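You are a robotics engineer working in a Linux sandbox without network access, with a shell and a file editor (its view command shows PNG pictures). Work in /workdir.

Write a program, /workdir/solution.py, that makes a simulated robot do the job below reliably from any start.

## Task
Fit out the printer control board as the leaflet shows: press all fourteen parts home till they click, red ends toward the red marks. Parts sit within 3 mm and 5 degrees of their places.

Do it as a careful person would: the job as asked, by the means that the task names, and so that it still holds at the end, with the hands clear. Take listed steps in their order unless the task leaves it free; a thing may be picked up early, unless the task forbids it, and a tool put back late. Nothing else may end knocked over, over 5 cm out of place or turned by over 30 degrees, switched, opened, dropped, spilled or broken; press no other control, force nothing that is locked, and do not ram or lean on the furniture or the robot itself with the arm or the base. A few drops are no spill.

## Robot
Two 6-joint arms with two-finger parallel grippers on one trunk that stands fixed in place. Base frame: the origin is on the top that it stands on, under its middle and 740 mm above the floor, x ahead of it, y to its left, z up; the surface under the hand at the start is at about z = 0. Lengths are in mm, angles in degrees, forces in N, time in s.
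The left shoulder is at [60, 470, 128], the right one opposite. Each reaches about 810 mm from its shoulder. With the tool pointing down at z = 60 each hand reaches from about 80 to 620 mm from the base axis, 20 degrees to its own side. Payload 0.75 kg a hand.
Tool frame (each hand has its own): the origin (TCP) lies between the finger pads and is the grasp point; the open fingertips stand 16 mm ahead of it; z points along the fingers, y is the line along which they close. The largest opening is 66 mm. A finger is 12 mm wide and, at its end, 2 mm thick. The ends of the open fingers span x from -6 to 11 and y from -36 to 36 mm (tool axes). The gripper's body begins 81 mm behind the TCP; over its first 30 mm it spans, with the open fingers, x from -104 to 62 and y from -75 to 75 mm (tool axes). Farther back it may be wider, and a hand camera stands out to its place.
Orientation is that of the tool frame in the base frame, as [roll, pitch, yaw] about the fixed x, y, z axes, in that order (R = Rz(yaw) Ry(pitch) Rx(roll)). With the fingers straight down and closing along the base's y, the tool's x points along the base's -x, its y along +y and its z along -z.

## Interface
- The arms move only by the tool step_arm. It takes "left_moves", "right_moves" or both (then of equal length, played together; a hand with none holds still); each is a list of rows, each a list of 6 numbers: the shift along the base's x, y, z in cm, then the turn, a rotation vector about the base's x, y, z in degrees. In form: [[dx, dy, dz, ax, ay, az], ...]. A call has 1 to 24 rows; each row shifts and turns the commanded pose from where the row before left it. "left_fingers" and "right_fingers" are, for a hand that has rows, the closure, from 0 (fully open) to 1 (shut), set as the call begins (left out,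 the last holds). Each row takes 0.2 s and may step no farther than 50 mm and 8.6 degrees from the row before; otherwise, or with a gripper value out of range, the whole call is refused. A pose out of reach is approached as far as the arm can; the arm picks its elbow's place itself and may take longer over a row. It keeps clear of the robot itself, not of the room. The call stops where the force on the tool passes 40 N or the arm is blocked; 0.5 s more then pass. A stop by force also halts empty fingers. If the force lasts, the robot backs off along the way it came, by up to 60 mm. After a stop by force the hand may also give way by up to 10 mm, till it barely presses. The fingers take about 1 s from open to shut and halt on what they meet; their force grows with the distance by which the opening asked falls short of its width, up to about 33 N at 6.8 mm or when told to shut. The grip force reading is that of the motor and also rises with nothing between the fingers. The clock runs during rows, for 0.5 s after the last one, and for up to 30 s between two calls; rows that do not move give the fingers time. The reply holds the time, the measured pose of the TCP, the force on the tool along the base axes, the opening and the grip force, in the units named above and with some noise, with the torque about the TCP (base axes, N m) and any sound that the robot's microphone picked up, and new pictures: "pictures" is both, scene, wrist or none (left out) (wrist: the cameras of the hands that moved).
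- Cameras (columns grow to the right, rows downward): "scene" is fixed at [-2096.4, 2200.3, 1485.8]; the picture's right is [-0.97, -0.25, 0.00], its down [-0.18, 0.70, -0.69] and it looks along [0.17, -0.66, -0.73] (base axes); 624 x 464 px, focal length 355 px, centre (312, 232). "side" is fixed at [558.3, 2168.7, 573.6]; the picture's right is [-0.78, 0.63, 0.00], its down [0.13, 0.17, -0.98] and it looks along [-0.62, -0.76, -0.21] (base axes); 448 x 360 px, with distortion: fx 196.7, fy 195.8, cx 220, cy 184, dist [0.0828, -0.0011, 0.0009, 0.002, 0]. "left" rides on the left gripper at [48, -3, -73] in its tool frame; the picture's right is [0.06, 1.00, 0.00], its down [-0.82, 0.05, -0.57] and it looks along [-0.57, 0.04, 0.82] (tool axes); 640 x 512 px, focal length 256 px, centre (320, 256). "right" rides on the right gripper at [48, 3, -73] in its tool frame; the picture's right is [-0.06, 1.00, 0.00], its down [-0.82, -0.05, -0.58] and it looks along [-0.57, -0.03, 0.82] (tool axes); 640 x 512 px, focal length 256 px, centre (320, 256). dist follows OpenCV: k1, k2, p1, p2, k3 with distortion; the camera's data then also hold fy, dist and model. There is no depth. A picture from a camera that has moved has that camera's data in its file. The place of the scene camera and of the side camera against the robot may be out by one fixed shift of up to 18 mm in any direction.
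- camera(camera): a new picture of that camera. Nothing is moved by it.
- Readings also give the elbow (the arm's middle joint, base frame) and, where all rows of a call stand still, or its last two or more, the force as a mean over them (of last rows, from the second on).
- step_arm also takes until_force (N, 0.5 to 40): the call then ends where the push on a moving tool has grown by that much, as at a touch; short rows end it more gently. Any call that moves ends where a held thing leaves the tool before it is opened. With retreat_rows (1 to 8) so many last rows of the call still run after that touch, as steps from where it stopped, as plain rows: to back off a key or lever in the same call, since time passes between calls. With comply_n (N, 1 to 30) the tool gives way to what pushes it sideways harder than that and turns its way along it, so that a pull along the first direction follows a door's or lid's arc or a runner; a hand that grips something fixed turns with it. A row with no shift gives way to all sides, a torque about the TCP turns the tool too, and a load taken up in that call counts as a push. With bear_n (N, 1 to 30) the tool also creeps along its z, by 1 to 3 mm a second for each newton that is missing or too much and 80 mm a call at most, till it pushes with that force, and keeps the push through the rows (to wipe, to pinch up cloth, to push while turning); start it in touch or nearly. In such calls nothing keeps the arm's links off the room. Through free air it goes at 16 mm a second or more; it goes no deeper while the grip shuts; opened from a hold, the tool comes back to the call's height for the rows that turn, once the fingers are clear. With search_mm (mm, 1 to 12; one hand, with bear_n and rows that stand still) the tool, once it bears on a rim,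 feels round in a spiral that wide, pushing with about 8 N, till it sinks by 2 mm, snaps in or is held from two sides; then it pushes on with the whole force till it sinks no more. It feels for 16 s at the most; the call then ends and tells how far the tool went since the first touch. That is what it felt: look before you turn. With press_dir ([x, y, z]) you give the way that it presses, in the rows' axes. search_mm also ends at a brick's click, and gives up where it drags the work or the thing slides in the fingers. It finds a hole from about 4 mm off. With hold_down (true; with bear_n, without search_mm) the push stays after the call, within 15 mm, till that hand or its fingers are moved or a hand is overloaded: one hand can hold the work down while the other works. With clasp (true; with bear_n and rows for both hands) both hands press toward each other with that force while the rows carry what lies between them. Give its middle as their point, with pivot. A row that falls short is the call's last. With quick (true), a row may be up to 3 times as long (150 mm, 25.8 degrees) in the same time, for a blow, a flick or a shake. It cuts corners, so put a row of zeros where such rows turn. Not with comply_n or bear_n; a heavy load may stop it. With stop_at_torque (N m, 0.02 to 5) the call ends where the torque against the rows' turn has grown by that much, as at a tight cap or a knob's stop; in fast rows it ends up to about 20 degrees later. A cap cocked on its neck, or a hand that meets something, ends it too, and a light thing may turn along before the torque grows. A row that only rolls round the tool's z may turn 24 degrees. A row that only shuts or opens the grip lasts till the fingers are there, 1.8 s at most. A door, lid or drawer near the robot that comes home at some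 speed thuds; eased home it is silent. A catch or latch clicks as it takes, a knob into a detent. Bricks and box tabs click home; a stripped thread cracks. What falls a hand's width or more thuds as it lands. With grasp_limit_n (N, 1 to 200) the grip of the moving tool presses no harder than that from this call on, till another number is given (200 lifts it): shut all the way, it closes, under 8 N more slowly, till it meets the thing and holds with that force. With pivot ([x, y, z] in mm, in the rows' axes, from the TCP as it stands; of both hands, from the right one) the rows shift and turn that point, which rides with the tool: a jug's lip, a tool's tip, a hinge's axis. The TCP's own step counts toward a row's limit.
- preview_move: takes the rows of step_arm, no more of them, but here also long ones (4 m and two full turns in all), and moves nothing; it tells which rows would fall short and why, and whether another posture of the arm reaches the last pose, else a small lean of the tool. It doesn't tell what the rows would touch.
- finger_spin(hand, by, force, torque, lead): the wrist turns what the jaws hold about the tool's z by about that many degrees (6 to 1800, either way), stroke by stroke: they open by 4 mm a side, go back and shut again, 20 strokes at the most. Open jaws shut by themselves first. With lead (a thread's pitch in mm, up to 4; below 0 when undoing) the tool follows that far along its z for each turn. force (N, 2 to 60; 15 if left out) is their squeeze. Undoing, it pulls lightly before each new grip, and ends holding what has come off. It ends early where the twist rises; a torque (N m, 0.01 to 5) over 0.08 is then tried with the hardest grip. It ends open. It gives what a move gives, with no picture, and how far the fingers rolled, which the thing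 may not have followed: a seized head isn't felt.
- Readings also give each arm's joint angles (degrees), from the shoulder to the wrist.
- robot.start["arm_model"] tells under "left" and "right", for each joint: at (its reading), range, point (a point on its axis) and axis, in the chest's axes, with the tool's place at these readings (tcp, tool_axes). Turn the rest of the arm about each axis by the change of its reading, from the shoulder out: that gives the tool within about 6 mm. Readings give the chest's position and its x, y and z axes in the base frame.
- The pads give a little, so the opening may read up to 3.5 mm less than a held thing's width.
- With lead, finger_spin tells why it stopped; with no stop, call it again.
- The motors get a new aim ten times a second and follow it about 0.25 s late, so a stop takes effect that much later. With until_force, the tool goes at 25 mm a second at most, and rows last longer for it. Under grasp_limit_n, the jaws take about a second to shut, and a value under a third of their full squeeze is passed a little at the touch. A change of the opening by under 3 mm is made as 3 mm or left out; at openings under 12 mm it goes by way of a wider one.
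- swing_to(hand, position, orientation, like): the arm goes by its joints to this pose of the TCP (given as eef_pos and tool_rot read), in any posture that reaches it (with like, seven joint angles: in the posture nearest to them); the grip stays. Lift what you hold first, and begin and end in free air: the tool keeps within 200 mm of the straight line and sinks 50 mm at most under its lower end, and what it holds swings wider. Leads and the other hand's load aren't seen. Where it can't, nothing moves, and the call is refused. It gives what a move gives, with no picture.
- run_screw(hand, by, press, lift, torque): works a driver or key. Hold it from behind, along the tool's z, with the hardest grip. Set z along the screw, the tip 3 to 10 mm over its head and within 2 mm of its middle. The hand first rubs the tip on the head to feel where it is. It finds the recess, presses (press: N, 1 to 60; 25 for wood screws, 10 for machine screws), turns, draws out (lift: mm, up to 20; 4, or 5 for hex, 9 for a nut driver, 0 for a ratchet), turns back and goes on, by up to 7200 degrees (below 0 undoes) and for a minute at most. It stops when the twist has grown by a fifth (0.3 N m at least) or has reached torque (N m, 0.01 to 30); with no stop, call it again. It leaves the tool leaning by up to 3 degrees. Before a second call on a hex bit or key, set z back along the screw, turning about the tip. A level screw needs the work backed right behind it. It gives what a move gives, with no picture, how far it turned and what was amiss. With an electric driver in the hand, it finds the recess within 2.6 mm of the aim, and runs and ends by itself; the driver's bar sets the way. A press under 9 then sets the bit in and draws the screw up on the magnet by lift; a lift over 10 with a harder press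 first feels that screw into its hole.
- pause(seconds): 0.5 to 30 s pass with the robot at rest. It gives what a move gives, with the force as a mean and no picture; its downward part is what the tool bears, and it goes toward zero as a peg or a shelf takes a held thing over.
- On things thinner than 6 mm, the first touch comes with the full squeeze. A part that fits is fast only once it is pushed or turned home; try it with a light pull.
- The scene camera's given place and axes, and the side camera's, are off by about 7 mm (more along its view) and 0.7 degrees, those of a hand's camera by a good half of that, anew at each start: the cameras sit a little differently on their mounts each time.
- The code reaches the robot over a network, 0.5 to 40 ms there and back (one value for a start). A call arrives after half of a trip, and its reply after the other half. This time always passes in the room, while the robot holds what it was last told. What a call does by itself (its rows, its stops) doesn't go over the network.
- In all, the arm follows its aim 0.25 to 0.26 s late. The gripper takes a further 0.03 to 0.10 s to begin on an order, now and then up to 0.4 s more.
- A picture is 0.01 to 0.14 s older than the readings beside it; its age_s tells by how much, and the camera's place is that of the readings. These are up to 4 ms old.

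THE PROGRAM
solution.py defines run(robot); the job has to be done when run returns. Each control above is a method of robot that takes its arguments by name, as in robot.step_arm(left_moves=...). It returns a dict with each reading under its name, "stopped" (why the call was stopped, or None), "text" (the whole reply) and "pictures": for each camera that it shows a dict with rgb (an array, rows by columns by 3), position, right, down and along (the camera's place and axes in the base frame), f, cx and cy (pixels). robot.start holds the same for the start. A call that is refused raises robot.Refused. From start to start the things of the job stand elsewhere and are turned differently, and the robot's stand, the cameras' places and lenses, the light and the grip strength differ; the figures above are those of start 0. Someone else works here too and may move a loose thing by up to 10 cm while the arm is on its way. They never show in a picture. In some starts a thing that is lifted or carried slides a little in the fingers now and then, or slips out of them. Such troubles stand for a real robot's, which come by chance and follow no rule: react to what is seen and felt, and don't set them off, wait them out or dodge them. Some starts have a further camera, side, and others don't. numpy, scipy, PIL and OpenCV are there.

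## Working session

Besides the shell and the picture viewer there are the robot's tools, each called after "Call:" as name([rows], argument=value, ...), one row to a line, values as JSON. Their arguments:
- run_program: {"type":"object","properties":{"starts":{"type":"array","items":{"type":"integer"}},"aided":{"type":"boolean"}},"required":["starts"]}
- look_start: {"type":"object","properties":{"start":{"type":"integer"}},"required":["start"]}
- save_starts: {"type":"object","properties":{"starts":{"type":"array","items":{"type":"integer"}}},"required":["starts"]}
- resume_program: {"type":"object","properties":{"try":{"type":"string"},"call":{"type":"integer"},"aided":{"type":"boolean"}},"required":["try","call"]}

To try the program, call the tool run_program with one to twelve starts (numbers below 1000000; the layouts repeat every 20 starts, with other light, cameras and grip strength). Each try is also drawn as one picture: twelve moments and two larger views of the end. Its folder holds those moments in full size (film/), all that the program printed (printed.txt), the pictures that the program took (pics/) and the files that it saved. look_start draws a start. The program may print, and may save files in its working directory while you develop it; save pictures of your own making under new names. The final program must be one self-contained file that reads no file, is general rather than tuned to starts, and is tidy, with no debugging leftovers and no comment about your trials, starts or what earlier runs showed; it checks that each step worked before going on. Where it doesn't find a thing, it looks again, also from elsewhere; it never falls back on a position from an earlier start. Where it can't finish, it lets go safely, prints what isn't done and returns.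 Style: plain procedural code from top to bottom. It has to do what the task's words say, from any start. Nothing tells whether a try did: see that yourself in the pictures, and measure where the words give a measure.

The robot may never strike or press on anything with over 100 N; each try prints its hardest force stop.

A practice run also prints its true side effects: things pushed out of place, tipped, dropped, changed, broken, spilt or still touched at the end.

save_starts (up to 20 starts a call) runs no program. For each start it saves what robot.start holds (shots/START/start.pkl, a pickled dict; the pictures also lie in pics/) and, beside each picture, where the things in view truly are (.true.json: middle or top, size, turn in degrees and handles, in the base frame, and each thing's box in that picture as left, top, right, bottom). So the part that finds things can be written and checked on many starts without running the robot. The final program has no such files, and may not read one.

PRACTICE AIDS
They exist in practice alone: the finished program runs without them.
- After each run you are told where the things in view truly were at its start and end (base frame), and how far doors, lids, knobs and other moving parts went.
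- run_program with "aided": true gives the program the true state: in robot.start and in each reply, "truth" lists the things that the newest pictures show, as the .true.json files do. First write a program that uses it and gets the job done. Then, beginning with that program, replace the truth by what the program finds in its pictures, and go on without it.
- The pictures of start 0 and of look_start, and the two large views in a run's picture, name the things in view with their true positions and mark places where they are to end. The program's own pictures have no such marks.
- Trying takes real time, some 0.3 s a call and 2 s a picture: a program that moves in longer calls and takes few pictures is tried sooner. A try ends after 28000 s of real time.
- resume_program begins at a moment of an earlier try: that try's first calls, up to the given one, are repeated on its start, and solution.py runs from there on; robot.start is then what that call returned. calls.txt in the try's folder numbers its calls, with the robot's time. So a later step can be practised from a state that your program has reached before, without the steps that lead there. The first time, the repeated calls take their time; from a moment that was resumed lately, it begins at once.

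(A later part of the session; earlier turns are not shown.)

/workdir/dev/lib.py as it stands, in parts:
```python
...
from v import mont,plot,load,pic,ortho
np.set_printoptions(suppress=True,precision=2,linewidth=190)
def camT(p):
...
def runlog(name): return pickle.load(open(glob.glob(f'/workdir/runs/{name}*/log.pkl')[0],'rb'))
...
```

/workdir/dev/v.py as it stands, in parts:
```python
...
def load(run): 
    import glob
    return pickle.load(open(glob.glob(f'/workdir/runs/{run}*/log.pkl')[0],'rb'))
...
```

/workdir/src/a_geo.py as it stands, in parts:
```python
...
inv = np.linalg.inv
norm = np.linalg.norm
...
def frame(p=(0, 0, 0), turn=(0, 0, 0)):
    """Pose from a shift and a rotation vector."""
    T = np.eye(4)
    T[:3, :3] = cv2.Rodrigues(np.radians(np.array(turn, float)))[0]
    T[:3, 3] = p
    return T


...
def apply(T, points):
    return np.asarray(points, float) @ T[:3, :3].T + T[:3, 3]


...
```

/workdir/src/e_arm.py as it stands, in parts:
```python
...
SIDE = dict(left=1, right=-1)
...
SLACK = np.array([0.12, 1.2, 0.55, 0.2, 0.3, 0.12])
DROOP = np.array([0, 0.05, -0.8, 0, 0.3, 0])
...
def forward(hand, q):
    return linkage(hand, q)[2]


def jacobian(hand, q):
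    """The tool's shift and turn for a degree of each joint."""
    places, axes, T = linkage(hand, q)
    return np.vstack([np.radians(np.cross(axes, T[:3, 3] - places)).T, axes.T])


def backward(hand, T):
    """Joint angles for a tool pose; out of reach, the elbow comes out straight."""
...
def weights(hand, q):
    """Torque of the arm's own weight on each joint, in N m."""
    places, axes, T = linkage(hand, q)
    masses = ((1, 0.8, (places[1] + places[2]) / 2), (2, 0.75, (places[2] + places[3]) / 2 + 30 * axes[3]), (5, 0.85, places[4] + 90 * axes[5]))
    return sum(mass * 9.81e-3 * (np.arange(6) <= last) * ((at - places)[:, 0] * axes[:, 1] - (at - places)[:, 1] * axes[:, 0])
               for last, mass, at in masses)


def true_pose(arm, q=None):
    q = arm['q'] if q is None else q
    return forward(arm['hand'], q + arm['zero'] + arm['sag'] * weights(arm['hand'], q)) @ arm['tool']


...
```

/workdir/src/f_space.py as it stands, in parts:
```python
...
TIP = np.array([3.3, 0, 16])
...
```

View /tmp/a.png

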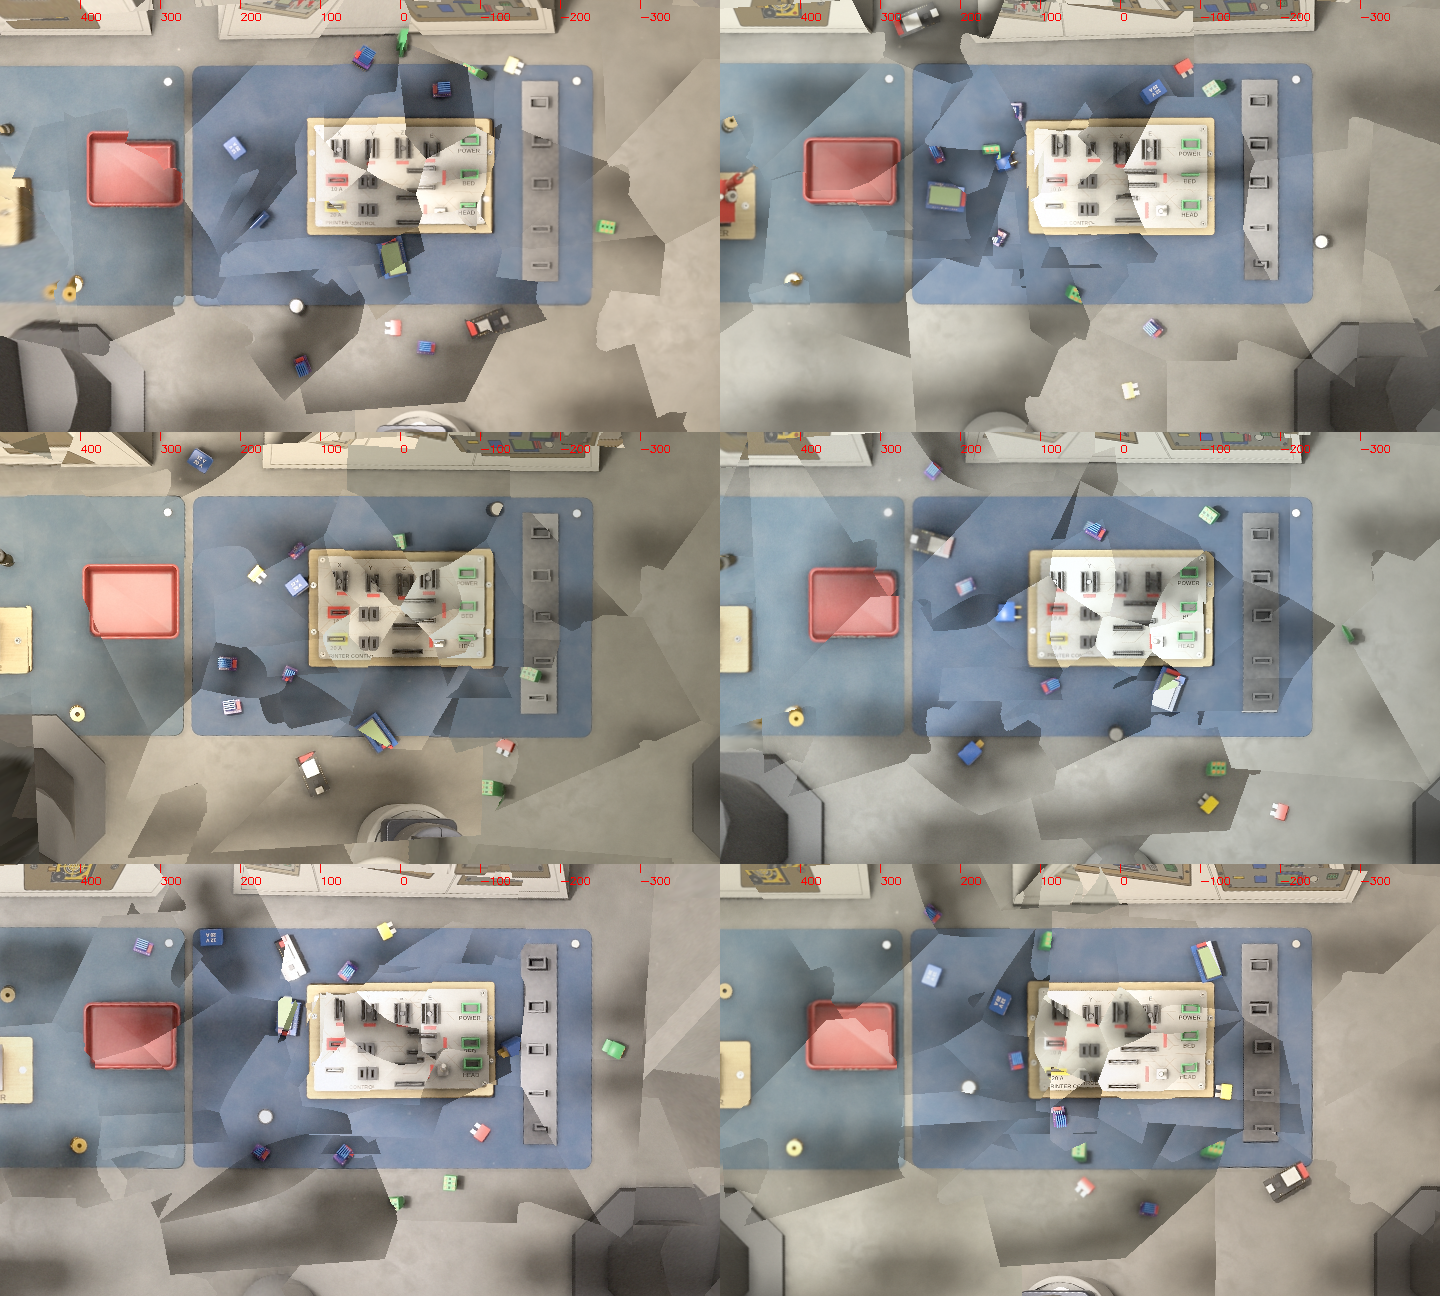

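```bash
cd /workdir; cat > dev/t_moves.py <<'E'
from lib import *
L=runlog(sys.argv[1]); a,b=int(sys.argv[2]),int(sys.argv[3])
arms={x['hand']:x for x in L['final']['arms']}
for m in L['moves']:
    if a<=m['call']<=b:
        arm=arms[m['hand']]; tip=lambda q:apply(true_pose(arm,q),TIP)
        print(m['call'],len(m['path']),'want',m['path'][-1]-m['q0'],'got',m['q']-m['q0'],'side0',(m['aim0']-m['q0']-DROOP)/SLACK,'miss',tip(m['q'])-tip(m['path'][-1]),'z %.1f'%tip(m['q'])[2])
E
sed -i 's/precision=2,linewidth=190/precision=2,linewidth=250/' dev/lib.py; ./py dev/t_moves.py 014 46 63; ./py dev/t_moves.py 014 126 137; python3 - <<'E'
import pickle
L=pickle.load(open('/workdir/runs/014_start4/log.pkl','rb'))
for p in L['plays']:
    if 135<=p['call']<=138: print(p['call'],{k:(v if 'moves' not in k else len(v)) for k,v in p['args'].items()},p['reply']['left_finger_gap'],p['reply']['left_finger_force'],p['reply']['time'])
print(L['plays'][-1]['reply']['time']); print(L['plays'][62]['reply']['text'])
E
```

```text
46 14 want [-14.21  10.06 -16.93  30.96  11.15  -4.43] got [-14.1   10.21 -16.84  30.66  11.36  -3.89] side0 [ 1.  1.  1. -1. -1.  1.] miss [-1.26  0.9  -1.74] z 24.8
47 1 want [ 0.    0.    0.    0.04 -0.43 -0.42] got [ 0.01 -0.04  0.34  0.24 -0.58 -0.04] side0 [-1.    1.    1.    0.84 -1.   -0.09] miss [-0.35  1.41 -1.38] z 23.4
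48 1 want [-0.03 -0.33  0.   -0.15 -0.13 -0.42] got [-0.05 -0.08  0.06 -0.4  -0.14 -0.44] side0 [-1.    1.    0.37 -0.   -1.   -1.  ] miss [-1.23 -0.36 -2.57] z 23.9
49 1 want [ 0.    0.    0.    0.29 -0.2  -0.  ] got [-0.03 -0.07  0.02  0.49 -0.49 -0.07] side0 [-0.86 -1.    0.26  0.26 -0.96 -1.  ] miss [ 1.16 -0.34  0.54] z 24.5
50 3 want [ 0.04  0.94  0.61 -0.24 -1.04  0.1 ] got [ 0.01  0.49  1.12 -0.26 -1.34  0.13] side0 [-0.63 -0.94  0.22 -0.02 -0.03 -0.46] miss [-0.79  0.12  1.54] z 14.3
51 1 want [ 0.04  0.28  0.    0.02 -0.32 -0.02] got [-0.    0.09  0.19  0.02 -0.49 -0.3 ] side0 [ 0.78  1.    1.   -0.9  -1.    0.77] miss [-0.2  -0.24  0.75] z 12.5
54 16 want [-20.04  -7.95   7.18   0.49   0.77  36.65] got [-19.73  -7.6    6.51  -0.05   1.6   37.23] side0 [ 0.77  0.62  0.98 -0.06 -1.86 -0.38] miss [0.55 0.39 0.43] z 44.8
55 4 want [-0.26  0.04  1.21  0.46 -1.74 -0.41] got [-0.17  0.24  1.02  0.26 -1.41 -0.21] side0 [-1.    1.    1.    0.98 -1.    1.  ] miss [-0.22  0.44 -0.72] z 37.6
56 1 want [ 0.    0.    0.   -0.   -0.14 -0.05] got [-0.04  0.    0.21  0.12 -0.62 -0.07] side0 [-1.    0.84  1.    1.   -1.   -1.  ] miss [ 0.42 -0.55 -1.1 ] z 36.5
57 1 want [-0.05 -0.21  0.    0.08  0.28 -0.14] got [-0.14 -0.14  0.05  0.43  0.2  -0.27] side0 [-0.67  0.83  0.62  0.34  0.62 -0.81] miss [ 0.35  0.3  -0.92] z 37.4
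58 1 want [ 0.    0.    0.   -0.14 -0.02 -0.01] got [-0.01 -0.04 -0.03  0.    0.07 -0.01] side0 [-0.24 -1.    0.52 -0.72  1.    0.09] miss [0.28 0.32 0.5 ] z 37.9
59 1 want [ 0.    0.    0.   -0.11 -0.04 -0.02] got [ 0.01 -0.05  0.1  -0.07 -0.38 -0.47] side0 [-0.16 -0.96  0.57 -1.    0.13 -0.22] miss [ 0.61 -0.6  -0.11] z 37.8
60 1 want [ 0.    0.    0.   -0.06  0.22  0.46] got [-0.02 -0.   -0.03 -0.32  0.1   0.47] side0 [-0.23 -0.92  0.38 -1.    0.37  1.  ] miss [-0.68 -1.11  0.18] z 38.0
61 1 want [ 0.    0.    0.    0.32  0.16 -0.06] got [ 0.   -0.04 -0.01  0.06  0.36 -0.02] side0 [-0.02 -0.92  0.44  0.3   1.    1.  ] miss [-1.11  0.1   0.42] z 38.4
62 5 want [ 0.12  0.46  0.41 -0.02 -0.96  0.17] got [ 0.05  0.07  0.58  0.26 -1.02 -0.01] side0 [-0.03 -0.89  0.46  1.    0.32 -0.77] miss [0.36 0.31 2.57] z 34.9
126 14 want [-28.01  13.15  -7.36  23.47   7.38  22.46] got [-27.74  13.09  -7.23  22.99   7.35  23.62] side0 [ 1.  1.  1. -1. -1.  1.] miss [-1.29  0.16 -0.62] z 66.0
128 26 want [  15.12   -5.89   11.23  -10.32  -19.86 -126.39] got [  14.6    -4.71   10.15   -9.63  -18.44 -127.82] side0 [-1.  1.  1.  1. -1. -1.] miss [0.33 0.03 0.21] z 32.5
129 1 want [ 0.72 -1.06  0.95 -0.87 -1.35  1.5 ] got [ 0.28 -2.22  1.1  -0.47 -1.42  1.07] side0 [ 1.    1.    1.    0.48 -1.   -1.  ] miss [ 0.81 -0.9   3.68] z 36.0
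130 6 want [ 0.46  4.03  1.53 -0.4  -4.5   0.42] got [ 0.59  5.21  1.4  -0.67 -4.53  0.78] side0 [ 1. -1.  1. -1. -1.  1.] miss [-1.32  0.35 -3.82] z 11.1
131 1 want [-0.12 -0.78  0.    0.27  0.06 -0.36] got [-0.24 -1.68  0.09  0.69  0.12 -0.81] side0 [ 1.  1.  1. -1. -1.  1.] miss [1.13 0.28 2.97] z 16.9
132 1 want [ 0.11  0.82  0.   -0.43 -0.18  0.44] got [ 0.13  1.62 -0.   -0.44 -0.04  0.53] side0 [-0.02 -1.    0.84 -1.    0.2   1.  ] miss [-1.87  1.   -2.91] z 11.0
133 1 want [-0.02 -0.81  0.    0.01 -0.14 -0.07] got [ 0.05 -1.77  0.05 -0.06 -0.29 -0.31] side0 [ 0.83  1.    0.85 -1.   -1.    1.  ] miss [ 1.88 -0.89  3.34] z 17.3
134 1 want [-0.07  0.91  0.    0.08  0.08  0.22] got [-0.23  1.94 -0.    0.29  0.38  0.07] side0 [-0.17 -1.    0.76 -0.52 -0.49  1.  ] miss [-2.83  1.48 -3.71] z 10.2
137 5 want [ 0.   -4.58 -2.67 -0.04  7.26  0.06] got [ 0.12 -5.37 -3.08 -0.16  7.14  0.61] side0 [-0.16  1.02  0.62  0.42  0.17 -5.91] miss [ 3.98 -1.95  4.54] z 42.6
135 {'left_moves': 2, 'left_fingers': 1.0, 'pictures': 'wrist'} 14.4 33.2 444.3
136 {'left_moves': 2, 'left_fingers': 0.6196969696969696, 'pictures': 'none'} 25.4 0.1 446.3
137 {'left_moves': 6, 'pictures': 'none'} 25.4 0.2 448.0
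138 {'left_moves': 23, 'left_fingers': 0.0, 'pictures': 'wrist'} 65.5 0.1 453.4
1375.4
time: 272.2
left_eef_pos: [305.8, 40.2, 44.8]
left_tool_rot: [-178.9, -0.7, -178.7]
left_ft_force: [4.1, -5.9, 4.5]
left_mean force: [1.69, -3.54, 15.52]
left_moment: [0.32, 0.09, 0.0]
left_finger_gap: 44.9
left_finger_force: 32.6
left_joint angles: [59.8, 32.6, 0.0, 77.8, 1.3, 69.1, 60.6]
left_elbow: [166.9, 286.9, 348.9]
right_eef_pos: [211.0, -407.8, 246.3]
right_tool_rot: [-178.2, 0.4, 178.8]
right_ft_force: [0.5, 0.0, 1.1]
right_mean force: [1.26, 0.5, 0.14]
right_moment: [-0.07, 0.2, 0.0]
right_finger_gap: 65.9
right_finger_force: 0.0
right_joint angles: [24.6, -36.9, 0.0, 118.8, -1.9, 98.5, 25.5]
right_elbow: [-60.0, -525.1, 404.2]
left joints allow a turn about the tool's z of: [230.0, -110.0]
the left tool went since the first touch: [-0.1, -0.5, -5.7]
chest position: [-0.0, 0.1, 127.9]
chest axes: [[1.0, 0.0, 0.0001], [0.0, 1.0, 0.0], [-0.0001, 0.0, 1.0]]
head pan, tilt: [8.1, 63.0]
heard: snap
stopped in row 2 (left hand): it sank and bears again, or is held from two sides; the commanded pose is now the measured one
```

```bash
cd /workdir; cat > dev/t_band.py <<'E'
from lib import *
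names=['014_start4','013_start101','013_start119','013_start126','013_start148','013_start153','013_start176']
rows=[]
for name in names:
    L=runlog(name)
    if not L.get('moves'): print(name,'nomoves',L.keys()); continue
    last={}
    for m in L['moves']:
        side=np.clip((m['aim0']-m['q0']-DROOP)/SLACK,-1,1); lq=m['q0']; run=np.zeros(6); aims=[]
        for q in m['path']:
            side=np.clip(side+(q-lq)/.04,-1,1); run=np.clip(run+q-lq,-.5,.5); aims.append(q+DROOP+SLACK*side); lq=q
        d=aims[-1]-m['aim0']; dq=m['q']-m['q0']
        if len(m['path'])<=8: s1=np.where((abs(dq)>.15)&(np.sign(dq)==np.sign(side)),np.sign(dq),0)
        else: s1=np.where(abs(run)>.45,np.sign(run),0)
        p=last.get(m['hand'])
        if p and m['ok'] and np.allclose(p['q'],m['q0'],atol=.12) and m['call']-p['call']<=2:
            rows.append(dict(name=name,hand=m['hand'],s0=p['s'],s1=s1,e=d-dq,d=d,t0=weights(m['hand'],m['q0']),t1=weights(m['hand'],m['q']),n=len(m['path']),q=m['q'],call=m['call']))
        last[m['hand']]=dict(q=m['q'],s=s1,call=m['call']) if m['ok'] else None
pickle.dump(rows,open('/tmp/band.pkl','wb'))
for j in range(6):
  for small in (True,False):
    R=[r for r in rows if r['s0'][j] and r['s1'][j] and (r['n']<=8)==small]
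    A=np.array([[r['s1'][j]-r['s0'][j],r['s1'][j]*abs(r['t1'][j])-r['s0'][j]*abs(r['t0'][j]),r['t1'][j]-r['t0'][j],r['d'][j]] for r in R]); y=np.array([r['e'][j] for r in R])
    w=np.ones(len(y))
    for _ in range(8):
        x=np.linalg.solve(A.T@(A*w[:,None])+np.diag([1e-3,1e-2,1e-2,1e-3]),A.T@(w*y)); res=y-A@x; sd=1.48*np.median(abs(res)); w=1/(1+(res/(2*sd))**2)
    rev=A[:,0]!=0
    print(j,small,len(R),rev.sum(),np.round(x,3),'sd %.2f rev %.2f same %.2f'%(sd,1.48*np.median(abs(res[rev])),1.48*np.median(abs(res[~rev]))),'tau',np.percentile([r['t1'][j] for r in R],[5,50,95]))
E
./py dev/t_band.py
```

```text
0 True 74 30 [ 0.13  0.    0.   -0.01] sd 0.16 rev 0.15 same 0.17 tau [0. 0. 0.]
0 False 293 189 [ 0.11  0.    0.   -0.  ] sd 0.50 rev 0.50 same 0.50 tau [0. 0. 0.]
1 True 109 57 [ 0.4   0.09 -1.12  0.1 ] sd 0.19 rev 0.19 same 0.19 tau [2.68 6.91 8.92]
1 False 282 129 [ 1.39 -0.06 -0.75  0.06] sd 0.86 rev 1.03 same 0.66 tau [1.28 6.32 9.07]
2 True 112 18 [ 0.29 -0.    0.61  0.04] sd 0.35 rev 0.39 same 0.34 tau [2.96 3.63 3.89]
2 False 303 154 [-0.58  0.28 -0.36  0.02] sd 1.45 rev 1.59 same 1.26 tau [3.21 3.77 3.93]
3 True 136 75 [ 0.08  0.08 -0.3  -0.01] sd 0.22 rev 0.20 same 0.26 tau [-0.14  0.01  0.26]
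3 False 250 182 [ 0.22 -1.09  8.13  0.1 ] sd 0.97 rev 0.96 same 0.99 tau [-0.27  0.01  0.28]
4 True 169 63 [0.16 0.2  0.72 0.04] sd 0.29 rev 0.26 same 0.35 tau [-0.15 -0.01  0.15]
4 False 299 130 [-0.01 -0.21  2.11  0.03] sd 1.97 rev 2.22 same 1.65 tau [-0.16 -0.01  0.25]
5 True 128 69 [ 0.08 -0.   -0.    0.  ] sd 0.29 rev 0.27 same 0.31 tau [-0.  0.  0.]
5 False 233 150 [ 0.12  0.    0.   -0.  ] sd 0.74 rev 0.72 same 0.89 tau [-0. -0.  0.]
```

```bash
cd /workdir; cat > dev/t_cmd.py <<'E'
from lib import *
L=runlog(sys.argv[1]); hand=sys.argv[2]
def readT(r):
    T=frame(r[hand+'_eef_pos']); T[:3,:3]=Rotation.from_euler('xyz',r[hand+'_tool_rot'],degrees=True).as_matrix(); return T
C=None; out=[]
for p in L['plays']:
    r=p['reply']; T=readT(r); rows=p['args'].get(hand+'_moves')
    if C is None: 
        if not r['stopped']: continue
    if r['stopped']: C=T.copy(); print(p['call'],'STOP',backward(hand,T)); continue
    for row in rows or []:
        C[:3,3]+=np.array(row[:3])*10; C[:3,:3]=frame(turn=row[3:])[:3,:3]@C[:3,:3]
    q=backward(hand,T)
    if int(sys.argv[3])<=p['call']<=int(sys.argv[4]): print(p['call'],len(rows or []),'cmd-q',backward(hand,C)-q,'dq',q-lq,'tau',weights(hand,q)[1:3],'cart',C[:3,3]-T[:3,3])
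    lq=q
    if p['call']>int(sys.argv[4]): break
E
sed -i 's/^C=None; out=\[\]/C=None; lq=0/' dev/t_cmd.py; ./py dev/t_cmd.py 014 left 120 200
```

```text
63 STOP [-59.77  32.47  77.9   -1.23  69.01 -60.65]
84 STOP [-57.77  39.55  64.41  -0.93  74.94  31.36]
91 STOP [-58.53  40.08  63.64   0.98  75.72  30.34]
101 STOP [-59.21  41.83  60.46   2.59  79.15  29.2 ]
120 5 cmd-q [ 0.02 -1.64  0.71 -0.05 -0.49  0.34] dq [ 0.05 -0.5   1.23 -0.09 -1.26 -0.02] tau [8.43 3.73] cart [ 0.23 -0.35 11.58]
121 STOP [-57.77  39.07  66.12  -0.96  72.33  31.29]
122 2 cmd-q [-0.05  0.06 -0.1   0.15  0.08 -0.09] dq [-0.02 -1.15  3.73 -0.28 -5.1   0.6 ] tau [8.34 3.72] cart [ 0.1 -0.1  0. ]
123 6 cmd-q [ 0.01 -2.04  0.18 -0.05 -0.08  0.07] dq [-0.06 -0.58 -4.39  0.16  5.   -0.08] tau [8.38 3.8 ] cart [ 0.51 -1.02 18.18]
124 24 cmd-q [-0.34 -0.36  2.11  0.96 -2.7  -0.31] dq [ 43.06 -63.65  75.21 -12.42  -8.61  66.94] tau [2.11 3.55] cart [-1.76  3.15 -9.7 ]
125 5 cmd-q [-0.69  1.46  1.72  0.84 -2.78 -0.18] dq [ 0.32  2.34  2.51 -0.21 -3.75  0.66] tau [2.2  3.41] cart [ -1.89   1.65 -13.92]
126 17 cmd-q [-1.12  1.38  1.94  1.61 -3.13 -2.19] dq [-27.74  13.09  -7.23  22.99   7.35  23.62] tau [3.2  3.04] cart [ -0.98   1.55 -13.88]
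127 24 cmd-q [ 0.92  2.21  1.4  -0.88 -2.36  1.29] dq [  14.6    -8.31    7.18   -9.61  -11.87 -127.65] tau [2.53 3.24] cart [ -2.24   2.06 -14.44]
128 5 cmd-q [ 0.92  2.53  1.09 -0.66 -2.38  1.39] dq [ 0.    3.6   2.97 -0.02 -6.57 -0.16] tau [2.66 2.99] cart [ -1.89   2.78 -13.94]
129 2 cmd-q [ 1.4   1.22  1.02 -1.47 -2.27  2.24] dq [ 0.28 -2.22  1.1  -0.47 -1.42  1.07] tau [2.51 3.07] cart [ 0.21  1.4  -8.62]
130 7 cmd-q [ 1.24  2.92  0.82 -1.21 -2.38  1.94] dq [ 0.59  5.21  1.4  -0.67 -4.53  0.78] tau [2.74 2.76] cart [ -1.84   2.76 -13.85]
131 2 cmd-q [ 1.14  1.28  0.83 -1.28 -2.    2.17] dq [-0.24 -1.68  0.09  0.69  0.12 -0.81] tau [2.65 2.85] cart [-0.35  1.4  -7.88]
132 2 cmd-q [ 1.21  3.05  0.7  -1.22 -2.54  2.05] dq [ 0.13  1.62 -0.   -0.44 -0.04  0.53] tau [2.73 2.76] cart [ -0.9    2.17 -13.95]
133 2 cmd-q [ 1.12  1.48  0.76 -1.21 -2.36  2.15] dq [ 0.05 -1.77  0.05 -0.06 -0.29 -0.31] tau [2.65 2.86] cart [ 1.05  0.96 -8.34]
134 2 cmd-q [ 1.14  3.05  0.62 -0.99 -2.28  2.13] dq [-0.23  1.94 -0.    0.29  0.38  0.07] tau [2.73 2.74] cart [ -1.14   2.56 -13.59]
135 2 cmd-q [ 1.17  3.04  0.6  -1.01 -2.25  1.67] dq [-0.03  0.    0.02  0.02 -0.02  0.46] tau [2.73 2.74] cart [ -1.04   2.56 -13.49]
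136 2 cmd-q [ 1.08  3.07  0.54 -0.88 -2.22  1.3 ] dq [ 0.09 -0.03  0.05 -0.12 -0.03  0.37] tau [2.73 2.74] cart [ -0.84   2.46 -13.39]
137 6 cmd-q [ 0.97  0.95  0.35 -0.91 -1.65  1.42] dq [ 0.12 -5.37 -3.08 -0.16  7.14  0.61] tau [2.54 3.12] cart [ 2.66 -0.01 -5.02]
138 23 cmd-q [-0.39  1.36  0.68  1.12 -0.52 -1.33] dq [-23.87  41.55 -49.22  25.08  23.8   54.96] tau [6.74 3.2 ] cart [ -1.11   2.34 -11.04]
139 20 cmd-q [-0.39  0.88  1.18  1.19 -1.79 -0.62] dq [ 23.65 -12.5    9.37 -36.62 -13.64  36.34] tau [5.89 3.49] cart [ -0.91   2.17 -12.46]
140 20 cmd-q [ 0.19  1.6   0.34 -0.39 -0.82  0.11] dq [ -6.93   4.71   0.34  13.86  -3.81 -72.76] tau [6.16 3.31] cart [ -1.26   0.99 -12.82]
141 2 cmd-q [ 0.19  1.57  0.26 -0.41 -0.78 -0.08] dq [-0.    0.04  0.09 -0.71 -0.46 -0.26] tau [6.16 3.31] cart [ -0.91   0.75 -12.2 ]
142 2 cmd-q [ 0.5   1.54  0.12 -0.35 -0.56  0.36] dq [ 0.15  0.03  0.13 -0.06 -0.35 -0.02] tau [6.16 3.31] cart [  0.42   2.64 -11.41]
143 6 cmd-q [ 0.39  1.54  0.3  -0.45 -0.69  0.63] dq [ 0.63  1.48  1.42 -1.21 -3.22  0.86] tau [6.2  3.22] cart [ -1.11   2.45 -12.13]
144 2 cmd-q [ 0.23  1.49  0.31 -0.11 -0.73  0.28] dq [ 0.16  0.05 -0.   -0.34  0.05  0.34] tau [6.2  3.21] cart [ -1.01   2.25 -11.83]
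145 24 cmd-q [-0.9   0.03  2.29  1.54 -3.08 -0.82] dq [-13.25   7.77 -24.49  -2.1   18.51 116.16] tau [7.32 3.65] cart [ -2.19  -0.68 -11.95]
146 5 cmd-q [-0.82  0.14  2.15  1.44 -3.07 -1.  ] dq [-0.08  1.35  2.31  0.09 -3.64  0.19] tau [7.35 3.57] cart [ -2.12  -0.38 -11.96]
147 4 cmd-q [-0.78 -2.52  2.62  1.58 -3.4  -1.2 ] dq [-0.76 -0.43  1.58  1.84 -2.95 -1.29] tau [7.31 3.57] cart [-0.56 -1.3   7.91]
148 2 cmd-q [-0.77 -2.41  2.4   1.42 -2.96 -1.25] dq [-0.01 -0.12  0.22 -0.55  0.38  0.47] tau [7.29 3.56] cart [-1.12 -1.11  7.93]
149 2 cmd-q [-0.8  -2.36  2.36  1.79 -3.49 -1.65] dq [ 0.03 -0.04  0.04  0.09 -0.35 -0.  ] tau [7.3  3.57] cart [ 0.88 -1.98  7.83]
150 2 cmd-q [-0.78 -2.27  2.3   1.79 -3.2  -1.4 ] dq [-0.02 -0.09  0.06  0.17 -0.4  -0.58] tau [7.3  3.57] cart [ 0.46 -1.35  7.43]
151 2 cmd-q [-0.79 -2.32  2.1   1.84 -2.69 -1.19] dq [ 0.02  0.04  0.2  -0.02  0.04  0.03] tau [7.29 3.56] cart [ 0.05 -0.83  8.69]
152 2 cmd-q [-0.65 -2.51  2.06  1.7  -3.31 -1.16] dq [ 0.08 -0.15  0.05 -0.37  0.01  0.31] tau [7.28 3.57] cart [ 2.35 -2.15 10.54]
153 2 cmd-q [-0.66 -2.51  2.28  1.82 -3.48 -1.03] dq [ 0.01  0.   -0.21  0.24  0.01 -0.07] tau [7.29 3.57] cart [ 2.14 -1.54  9.53]
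154 6 cmd-q [-0.74 -0.02  2.23  1.7  -3.08 -1.18] dq [-0.05  0.42  0.98  0.14 -1.38  0.24] tau [7.29 3.54] cart [ -1.55   0.88 -10.59]
155 STOP [-47.08  26.15  87.43  -1.59  64.36 132.29]
156 2 cmd-q [-0.01 -0.04  0.09  0.01 -0.19 -0.01] dq [-0.05 -1.13  2.38  0.01 -3.16 -0.08] tau [7.19 3.53] cart [ 0.1 -0.2 -0.1]
157 6 cmd-q [-0.   -1.88 -0.07  0.08 -0.01 -0.05] dq [-0.01 -1.23 -3.77 -0.02  5.07 -0.03] tau [7.2  3.65] cart [ 1.35 -1.1  15.9 ]
158 19 cmd-q [-0.41  1.17  0.72  0.13 -0.7  -0.66] dq [-32.35 -16.21  25.38  12.07   6.63  -7.25] tau [5.27 3.21] cart [-2.39  2.17 -9.85]
159 19 cmd-q [ 0.48  1.33  0.79 -1.3  -1.02  1.38] dq [ 17.33 -10.61  12.   -22.25 -15.44 -33.83] tau [4.34 3.35] cart [ -1.46   1.02 -10.2 ]
160 23 cmd-q [ 0.23  0.26  2.01 -0.89 -3.34  0.34] dq [ -7.55   6.73  -0.08  12.71  -4.96 -97.14] tau [4.76 3.08] cart [-1.91  1.47 -9.94]
161 2 cmd-q [ 0.2   0.22  1.97 -1.39 -3.37  0.65] dq [ 0.01  0.03  0.05 -0.01 -0.27 -1.09] tau [4.76 3.08] cart [-3.23  0.56 -9.6 ]
162 2 cmd-q [ 0.21  0.12  1.9  -1.53 -3.5   1.23] dq [ 0.    0.11  0.07 -0.03  0.02  0.02] tau [4.76 3.07] cart [-3.15 -0.54 -8.71]
163 2 cmd-q [ 0.37 -1.82  2.22 -1.09 -3.44  1.2 ] dq [ 0.71 -1.14  0.43 -1.72 -1.05  1.69] tau [4.7  3.13] cart [-0.66 -0.31  1.06]
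164 7 cmd-q [ 0.2   0.3   2.09 -1.28 -3.73  1.29] dq [-0.18  2.95  1.48  1.22 -3.23 -0.6 ] tau [4.8  2.93] cart [-2.76  1.06 -9.98]
165 2 cmd-q [ 0.47 -1.64  2.05 -1.5  -3.37  1.49] dq [-0.03 -0.79  0.08 -0.86 -0.67  0.21] tau [4.77 2.98] cart [-0.82 -0.98  1.23]
166 2 cmd-q [ 0.38  0.59  1.83 -0.75 -2.99  0.93] dq [ 0.2   0.12  0.18 -0.05  0.11  0.63] tau [4.76 2.96] cart [ -0.92   3.14 -10.6 ]
167 2 cmd-q [ 0.4   0.48  1.77 -0.83 -3.21  1.  ] dq [-0.02  0.11  0.07  0.08  0.23 -0.07] tau [4.76 2.95] cart [-0.52  1.74 -9.7 ]
168 24 cmd-q [ 0.02 -1.06  3.26  0.03 -3.93 -0.2 ] dq [ 19.13  27.73 -50.71  -0.31  23.99 -45.83] tau [7.92 3.65] cart [-0.7   1.31 -7.  ]
169 1 cmd-q [-0.03 -1.1   3.25  0.11 -3.95 -0.27] dq [ 0.05  0.03  0.01 -0.08  0.03  0.07] tau [7.92 3.65] cart [-0.7   1.11 -6.7 ]
170 3 cmd-q [ 0.17 -3.96  3.73 -0.25 -4.43  0.07] dq [ 0.03 -0.1  -0.03 -0.37 -0.48  0.23] tau [7.92 3.66] cart [ 1.36 -0.42 16.04]
171 2 cmd-q [ 0.15 -3.81  3.54 -0.21 -4.03  0.16] dq [ 0.22 -0.34  0.17 -0.39  0.35  0.01] tau [7.9  3.66] cart [ 0.88  0.09 15.51]
172 2 cmd-q [ 0.05 -3.66  3.54 -0.07 -3.94  0.04] dq [ 0.11 -0.14  0.02 -0.19 -0.89  0.26] tau [7.9  3.67] cart [ 0.26  0.19 14.43]
173 2 cmd-q [-0.21 -1.35  3.23  0.13 -3.41 -0.23] dq [ 0.01 -0.07  0.37  0.26  0.   -0.05] tau [7.89 3.66] cart [-2.8   1.26 -4.32]
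174 2 cmd-q [-0.15 -1.36  3.22 -0.05 -3.8   0.15] dq [-0.06  0.01  0.   -0.56  0.43 -0.01] tau [7.88 3.66] cart [-1.93  0.18 -4.25]
175 2 cmd-q [-0.15 -1.47  3.38  0.28 -4.06 -0.09] dq [-0.    0.11 -0.15  0.19 -0.37  0.25] tau [7.89 3.66] cart [-0.91  0.71 -4.05]
176 2 cmd-q [-0.17 -1.4   3.22  0.1  -3.5  -0.28] dq [ 0.02 -0.07  0.14  0.35  0.17 -0.07] tau [7.88 3.66] cart [-2.35  1.14 -3.91]
177 6 cmd-q [-0.3  -0.93  3.61  0.01 -4.45 -0.46] dq [-0.02 -0.02  0.68  0.07 -0.72 -0.12] tau [7.87 3.65] cart [-3.05 -0.13 -9.83]
178 STOP [-49.65  33.23  75.19  -1.29  71.03 -50.55]
179 2 cmd-q [-0.02 -0.06  0.1   0.08 -0.11 -0.05] dq [-0.16 -0.11  1.36  0.1  -2.37 -0.05] tau [7.85 3.64] cart [0.  0.1 0. ]
180 6 cmd-q [ 0.   -2.1   0.39  0.06 -0.33 -0.1 ] dq [-0.03 -0.69 -4.46  0.02  5.29  0.05] tau [7.89 3.73] cart [ 0.71 -0.45 16.56]
181 23 cmd-q [ 1.23  1.55  1.18 -1.05 -1.86  1.66] dq [ 32.71 -39.09  56.77  -5.44   0.18 -58.73] tau [3.56 3.06] cart [ -1.01   1.82 -11.64]
182 21 cmd-q [ 0.4   2.11  1.02 -0.07 -1.56 -0.09] dq [-19.28 -18.13  15.28  15.53 -17.53  34.09] tau [2.04 3.42] cart [ -1.69   2.21 -12.14]
183 20 cmd-q [-1.05  2.06  1.03  1.57 -2.2  -2.2 ] dq [ 10.6    9.41   0.66 -10.93  -6.28  73.49] tau [2.59 3.  ] cart [ -2.09   1.63 -11.91]
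184 2 cmd-q [-1.03  0.2   1.02  1.55 -1.99 -1.61] dq [-1.51 -0.88  0.07  1.59 -0.36 -2.67] tau [2.55 3.05] cart [ 0.03  0.39 -4.9 ]
185 2 cmd-q [-0.98  0.32  0.94  1.5  -1.73 -1.94] dq [-0.04 -0.13  0.09 -0.04  0.54  0.88] tau [2.53 3.04] cart [-0.35  0.74 -5.03]
186 2 cmd-q [-0.45  2.02  0.95  1.11 -1.93 -1.71] dq [ 0.04  0.68 -0.07 -0.37 -0.83 -0.23] tau [2.58 3.02] cart [ -1.82   2.5  -11.41]
187 6 cmd-q [-0.65  2.26  1.    1.43 -2.59 -1.85] dq [ 0.52  2.79  1.69  0.14 -3.77  0.17] tau [2.67 2.82] cart [ -1.31   2.1  -12.17]
188 2 cmd-q [-0.94  2.34  0.76  1.2  -2.29 -1.72] dq [ 0.05  0.3   0.23 -0.11 -0.94 -0.27] tau [2.68 2.8 ] cart [ -1.72   0.41 -11.56]
189 2 cmd-q [-0.78  2.26  0.72  1.29 -2.26 -1.43] dq [-0.17  0.07  0.04 -0.41 -0.13  0.41] tau [2.68 2.79] cart [ -1.08   1.04 -11.16]
190 2 cmd-q [-1.03  0.53  0.84  1.71 -1.83 -1.98] dq [-0.02 -0.98 -0.05  0.36  0.14  0.04] tau [2.64 2.85] cart [-0.14  0.64 -5.16]
191 2 cmd-q [-0.92  1.96  0.73  1.59 -1.95 -1.91] dq [-0.16  1.11  0.04  0.16  0.05 -0.26] tau [2.69 2.78] cart [ -1.51   1.51 -10.05]
192 2 cmd-q [-0.91  1.98  0.72  1.59 -1.95 -2.  ] dq [-0.01 -0.02  0.02  0.    0.    0.09] tau [2.68 2.78] cart [ -1.41   1.51 -10.05]
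193 24 cmd-q [-0.26  0.43  0.19  0.24 -0.28 -0.52] dq [-21.89  43.29 -78.28  -0.22  35.79 -42.64] tau [7.81 3.77] cart [-1.04 -0.9  -4.8 ]
194 9 cmd-q [-0.19  0.55  0.63  0.03 -0.5  -0.11] dq [-3.62 10.03 -6.67  0.03 -3.06 -7.36] tau [8.48 3.73] cart [-2.48  0.51 -8.32]
195 3 cmd-q [ 0.21 -1.92  0.42 -0.24 -0.27  0.09] dq [ 0.16 -0.77  1.05 -0.36 -1.25  0.13] tau [8.44 3.73] cart [ 1.64 -0.27 15.71]
196 2 cmd-q [ 0.08 -2.    0.45  0.05  0.   -0.21] dq [ 0.3  -0.1  -0.04 -0.57  0.07  0.4 ] tau [8.44 3.74] cart [ 0.77  0.44 16.24]
197 5 cmd-q [-0.15  0.55  0.44  0.32 -0.42 -0.48] dq [-0.02  0.1   0.62  0.14 -0.7  -0.02] tau [8.43 3.73] cart [-1.03  0.92 -7.39]
198 STOP [-52.11  38.83  65.73  -1.78  73.97 -53.05]
199 2 cmd-q [-0.01  0.06 -0.12  0.21  0.15 -0.07] dq [-0.07 -1.53  3.78 -0.13 -4.56 -0.04] tau [8.33 3.72] cart [0.4 0.4 0. ]
200 6 cmd-q [-0.02 -1.76 -0.45 -0.    0.56 -0.19] dq [ 0.01 -0.79 -3.87  0.22  4.41  0.02] tau [8.34 3.79] cart [ 0.58 -1.16 18.66]
```

```bash
cd /workdir; cat > dev/t_conv.py <<'E'
from lib import *
L=runlog('014')
R_=lambda v:Rotation.from_rotvec(np.radians(v)).as_matrix()
def readT(r,hand):
    T=frame(r[hand+'_eef_pos']); T[:3,:3]=Rotation.from_euler('xyz',r[hand+'_tool_rot'],degrees=True).as_matrix(); return T
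def prod(ms):
    R=np.eye(3)
    for m in ms: R=m@R
    return R
conv={'seq':lambda rows:prod([R_(r) for r in rows]),'sum':lambda rows:R_(rows.sum(0)),'xyz':lambda rows:prod([Rotation.from_euler('xyz',r,degrees=True).as_matrix() for r in rows]),'zyx':lambda rows:prod([Rotation.from_euler('zyx',r,degrees=True).as_matrix() for r in rows]),'rev':lambda rows:prod([R_(r) for r in rows[::-1]])}
res={k:[] for k in conv}; info=[]
for a,p in zip(L['plays'],L['plays'][1:]):
    for hand in SIDE:
        rows=p['args'].get(hand+'_moves')
        if not rows or len(rows)<10 or p['reply']['stopped'] or a['reply']['stopped']: continue
        rows=np.array(rows); T0,T1=readT(a['reply'],hand),readT(p['reply'],hand)
        for k,f in conv.items(): res[k].append(Rotation.from_matrix(T1[:3,:3]@(f(rows[:,3:])@T0[:3,:3]).T).as_rotvec(degrees=True))
        info.append(np.r_[p['call'],rows.sum(0)*[10,10,10,1,1,1],T1[:3,3]-T0[:3,3]-rows[:,:3].sum(0)*10])
for k in res: print(k,np.std(res[k],0),np.median(norm(res[k],axis=1)))
for i,r in list(zip(info,res['seq']))[20:50]: print(np.round(i,1),r)
E
./py dev/t_conv.py
```

```text
seq [1.36 1.15 0.5 ] 1.3947246897527616
sum [3.06 3.2  1.39] 2.3472582729314513
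xyz [1.57 1.2  0.65] 1.4986153051071787
zyx [47.36 49.76 51.27] 79.69271397512624
rev [5.3  5.6  2.84] 2.830965978159755
[ 30.  -17.2 -77.2  13.6   4.8   1.9 -70.1   0.3  -1.5   1.4] [-0.9  -0.38 -0.48]
[  31.   206.9 -140.1  -60.2   15.9  -12.3 -164.2   -4.3    2.5   -3.2] [0.47 1.62 0.63]
[  33.  -256.4  -84.    25.   -16.4   16.5  124.2    6.3   -4.7   -5.9] [ 2.56  0.45 -0.48]
[ 34.  -99.1  20.8   1.5   2.6   5.1  54.3  -1.7   0.8   2.2] [ 0.89 -1.37  0.01]
[ 35.  123.7 186.9  -7.6  -3.7  -3.6 -89.9  -0.    0.4   6.1] [0.26 2.17 0.2 ]
[37.  11.4 32.1 60.7 -1.4  1.3 89.7 -1.2  0.8 -2.6] [ 1.21  0.7  -0.27]
[ 38.  144.7  26.8 -62.1   2.2   1.7  90.4  -4.1  -0.1  -1.4] [0.23 1.5  0.08]
[  39.  -276.2  124.5   12.    -0.8   -4.8  -90.     5.4    2.5   -0. ] [-1.93 -0.61  0.15]
[ 41.  136.6 225.7 -14.2  -0.    5.4  89.7  -2.5  -3.3  -2. ] [-0.97  1.01 -0.41]
[  42.    -2.9 -379.2   74.     1.4   -2.9  -89.9    3.4    3.7    4. ] [-0.45 -0.42  0.68]
[  43.   230.5 -234.9 -101.     9.1   -2.1   67.2   -0.4    2.9   -2.8] [ 1.23  0.33 -0.13]
[ 45.   12.5  45.3   9.4 -38.4   7.7   2.    0.   -1.5   0.7] [ 0.17 -0.12 -0.08]
[ 46.  -11.8 -36.7 -31.6  26.4 -11.6 -23.4   0.3   1.1  -0.8] [-0.21  0.47  0.34]
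[  53.  -154.1  -91.3   31.5    1.1   -1.6  -57.3    2.5    0.2    4.3] [-0.52  0.34  0.32]
[  66.  -138.5  -43.6  -16.2    7.8   41.8  -17.2    4.2   -3.2   24.6] [-2.08 -0.85  1.97]
[ 67.  -57.5  12.    0.6 -19.9 -36.3 -28.4  -1.3   0.5  -0. ] [ 0.29  0.37 -0.15]
[ 68.   -0.9   5.2 -43.9   0.2  -0.3  20.1   0.4   0.4   1.2] [-0.06 -0.49 -0.2 ]
[ 74.  227.6  15.9  16.4   0.3   1.2 -61.8   0.2  -5.   18.7] [-1.47  2.46 -0.23]
[ 103.  -231.4   -7.2  -18.9    1.4    1.4   62.     4.6   -0.7    9.5] [ 0.29 -1.07  0.18]
[108.    0.7   7.5   1.6   1.6  -1.8   2.5   0.9  -4.4  24. ] [-2.57 -0.42 -0.1 ]
[109.   58.9   4.9   3.8   6.6  39.9  29.7  -0.9  -0.6  -1.7] [ 0.24 -0.19  0.06]
[110.  -64.7  -0.5 -42.3  -6.9 -40.5 -30.8   1.3   0.5   0.3] [-0.04  0.44 -0.11]
[115.  228.9   9.1  34.6  -2.7   0.8 -63.   -1.9  -1.1  -1.2] [ 0.01  0.53 -0.23]
[124.  -98.5 366.8  17.8  -7.4   1.3 -18.9   2.3  -4.2  27.9] [-2.76  0.69 -0.07]
[126.   -8.  -27.2 -16.4  21.8   2.3 -62.1  -0.9   0.1  -0. ] [-0.28  0.38 -0.13]
[127.   10.2  20.   -6.3 -11.2 -20.4 144.9   1.3  -0.5   0.6] [-0.11  0.14 -0.07]
[ 138.   119.7 -154.6   -5.8   30.7   11.1  -85.9    3.8   -2.4    6. ] [-1.67  0.97  0.41]
[139.   23.5  40.1  27.2 -37.1  14.1   1.8  -0.2   0.2   1.4] [ 0.27 -0.11 -0.17]
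[140.   -0.9  -6.7 -38.9  13.7   0.8  59.7   0.3   1.2   0.4] [ 0.48 -0.11 -0.14]
[ 145.   -22.1 -125.9   56.7   -3.8   -1.  -129.6    1.2    2.9    0.1] [-0.11  0.63  0.44]
```

```bash
cd /workdir; cat > dev/t_cmd2.py <<'E'
from lib import *
import scipy.sparse as sp, scipy.sparse.linalg as spl
names=sys.argv[1:]
def readT(r,hand):
    T=frame(r[hand+'_eef_pos']); T[:3,:3]=Rotation.from_euler('xyz',r[hand+'_tool_rot'],degrees=True).as_matrix(); return T
data=[]; seg=-1; segs=[]
for name in names:
    L=runlog(name)
    if 'plays' not in L: print('no plays',name); continue
    mv={m['call']:m for m in L['moves']}
    for hand in SIDE:
        C=None; lq=None
        for p in L['plays']:
            r=p['reply']; T=readT(r,hand); rows=p['args'].get(hand+'_moves'); q=backward(hand,T)
            if C is None or r['stopped']: C=T.copy(); seg+=1; segs.append((name,hand,p['call'],bool(r['stopped']) and r['stopped'][:60],q)); lq=q; continue
            if not rows: continue
            cq=[backward(hand,C)]
            for row in rows:
                C[:3,3]+=np.array(row[:3])*10; C[:3,:3]=frame(turn=row[3:])[:3,:3]@C[:3,:3]; cq.append(backward(hand,C))
            cq=np.array(cq); dq=q-lq; lq=q
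            if p['call'] not in mv: continue
            band=np.array([.15,1.3,.5,.25,.3,.15])
            up=(cq[-1]-cq.min(0)>2*band+.3)&(cq[-1]>=np.array([c[np.argmin(c):].max() for c in cq.T])-.02)
            dn=(cq.max(0)-cq[-1]>2*band+.3)&(cq[-1]<=np.array([c[np.argmax(c):].min() for c in cq.T])+.02)
            s=up*1.-dn*1.
            if len(rows)<=8: s=np.where((abs(dq)>.2)&(np.sign(dq)==np.sign(cq[-1]-cq[0])),np.sign(dq),0)
            Ji=inv(jacobian(hand,cq[-1])); Ji[:,3:]=Ji[:,3:]@C[:3,:3]
            data.append(dict(seg=seg,e=cq[-1]-q,s=s,Ji=Ji,tau=weights(hand,q),n=len(rows),call=p['call'],q=q,dq=dq))
G=24; A=[];y=[];meta=[]
for d in data:
    for j in range(6):
        if d['s'][j]:
            a=np.zeros(G+6*(seg+1)); a[4*j:4*j+4]=[1,d['tau'][j],d['s'][j],d['s'][j]*abs(d['tau'][j])]; a[G+6*d['seg']:G+6*d['seg']+6]=-d['Ji'][j]
            A.append(a); y.append(d['e'][j]); meta.append((j,d['n'],d['seg'],d['call']))
A=np.array(A);y=np.array(y);meta=np.array(meta); w=np.ones(len(y))
P=np.r_[np.tile([1,1,.01,1],6)*.05,np.tile([1e-4]*3+[3e-3]*3,seg+1)]
for _ in range(8):
    x=np.linalg.solve(A.T@(A*w[:,None])+np.diag(P),A.T@(w*y)); res=y-A@x; sd=1.48*np.median(abs(res)); w=1/(1+(res/(3*sd))**2)
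print(x[:G].reshape(6,4).round(3))
for j in range(6): print(j,(meta[:,0]==j).sum(),[round(1.48*np.median(abs(res[(meta[:,0]==j)&m])),3) for m in (meta[:,1]<=8,meta[:,1]>8)],np.percentile(abs(res[meta[:,0]==j]),95).round(2))
for k in range(seg+1):
    if (meta[:,2]==k).sum()>25: 
        name,hand,call,why,q=segs[k]; o=x[G+6*k:G+6*k+6]; R=forward(hand,q)[:3,:3]
        print(name,hand,call,(meta[:,2]==k).sum(),o,'joint',inv(jacobian(hand,q))@np.r_[o[:3],R@o[3:]],'res %.2f'%np.std(res[meta[:,2]==k]),(why or '')[15:50])
E
./py dev/t_cmd2.py 014
```

```text
[[ 0.01  0.    0.13  0.  ]
 [ 0.02 -0.18  0.57  0.08]
 [-0.2  -0.04  0.29  0.02]
 [ 0.   -0.84  0.1   0.05]
 [-0.06 -0.34  0.2   0.17]
 [-0.01 -0.    0.12  0.  ]]
0 146 [np.float64(0.104), np.float64(0.081)] 0.21
1 236 [np.float64(0.168), np.float64(0.121)] 0.33
2 231 [np.float64(0.161), np.float64(0.198)] 0.47
3 224 [np.float64(0.128), np.float64(0.119)] 0.3
4 297 [np.float64(0.207), np.float64(0.185)] 0.43
5 231 [np.float64(0.175), np.float64(0.165)] 0.4
014 left 1 117 [-0.63  1.62  7.9   0.89 -0.65  0.03] joint [ 0.09 -0.9  -0.22 -0.05  0.03  0.11] res 0.19 
014 left 63 52 [ 1.47 -2.29 10.41  1.18 -0.53 -0.13] joint [ 0.06 -1.08 -0.22 -0.11  0.01 -0.06] res 0.15 2 (left hand): it sank and bears ag
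014 left 91 26 [ 1.96 -4.22 14.14 -0.8  -1.61  0.05] joint [-0.01 -1.17 -0.65 -0.14  0.02  0.1 ] res 0.21 2 (left hand): it sank and bears ag
014 left 101 56 [ 2.05 -2.74 12.05 -0.68 -1.22  0.12] joint [ 0.04 -1.   -0.55 -0.02  0.15  0.23] res 0.17 2 (left hand): it sank and bears ag
014 left 121 98 [ 2.14 -2.74 12.78 -0.72 -1.32  0.02] joint [ 0.06 -1.14 -0.41 -0.07  0.06  0.07] res 0.15 2 (left hand): it sank and bears ag
014 left 155 58 [ 2.59 -2.58  9.3  -0.99  0.84  0.11] joint [ 0.03 -0.86 -0.46 -0.03  0.02  0.12] res 0.15 2 (left hand): it sank and bears ag
014 left 178 56 [ 2.67 -2.15 10.47  1.08 -0.71 -0.01] joint [ 0.13 -0.91 -0.5  -0.14  0.12  0.13] res 0.16 2 (left hand): it sank and bears ag
014 left 223 48 [-0.35 -0.68  1.85  0.26 -0.48 -0.06] joint [-0.2  -0.32 -0.17 -0.05 -0.06 -0.28] res 0.19 2 (right hand): it sank and bears a
014 left 248 45 [ 1.83 -2.24  9.44  1.05 -0.77  0.07] joint [ 0.01 -0.99 -0.27  0.03 -0.04  0.05] res 0.13 2 (left hand): it sank and bears ag
014 left 284 73 [ 2.01 -2.12  8.9   0.99 -0.59  0.28] joint [ 0.09 -0.87 -0.43 -0.14  0.15  0.11] res 0.19 2 (left hand): it sank and bears ag
014 left 345 78 [ 0.48  0.07  2.27  0.26 -0.6   0.02] joint [ 0.09 -0.31 -0.26 -0.   -0.09  0.09] res 0.26 6 (right hand): the force on the to
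014 left 396 90 [ 1.71 -2.87  6.85 -0.65  0.28 -0.56] joint [ 0.11 -0.72 -0.46 -0.11  0.11  0.34] res 0.24 2 (left hand): it sank and bears ag
014 left 434 41 [ 1.39 -2.38 10.45  0.72 -0.98  0.58] joint [-0.07 -1.2  -0.26 -0.16  0.06 -0.15] res 0.19 2 (left hand): it sank and bears ag
014 right 1 83 [-2.47 -0.86  1.88 -0.17 -0.83 -0.17] joint [ 0.26 -1.03  0.22 -0.17 -0.03  0.08] res 0.18 
014 right 198 61 [ 0.05  0.6   2.17 -0.29 -0.45  0.04] joint [ 0.11 -0.24 -0.29  0.06  0.    0.14] res 0.22 2 (left hand): it sank and bears ag
014 right 310 26 [ 0.67  1.1   2.52 -0.19 -0.42 -0.03] joint [ 0.27 -0.03 -0.47 -0.01  0.05  0.22] res 0.22 2 (left hand): it sank and bears ag
014 right 323 36 [ 2.99  4.06 11.56  1.82 -0.08 -0.05] joint [ 0.12 -1.12 -0.36 -0.13 -0.33  0.11] res 0.33 2 (right hand): the force on the to
014 right 345 60 [ 1.14  3.58  5.14 -0.78 -0.63  0.29] joint [-0.13 -0.61 -0.27 -0.29 -0.15  0.09] res 0.29 6 (right hand): the force on the to
014 right 451 32 [ 1.7  -0.39  2.31 -0.27 -0.54 -0.07] joint [-0.38 -0.08 -0.41  0.03 -0.12 -0.45] res 0.21 2 (left hand): it sank and bears ag
014 right 470 51 [ 1.56  2.86 12.59 -1.28 -0.88 -0.02] joint [ 0.04 -1.18 -0.27  0.04 -0.1  -0.03] res 0.14 2 (right hand): it sank and bears a
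014 right 494 67 [ 2.29  2.73 12.14 -1.01 -0.67  0.02] joint [-0.04 -0.89 -0.8  -0.01  0.48 -0.04] res 0.16 2 (right hand): it sank and bears a
```

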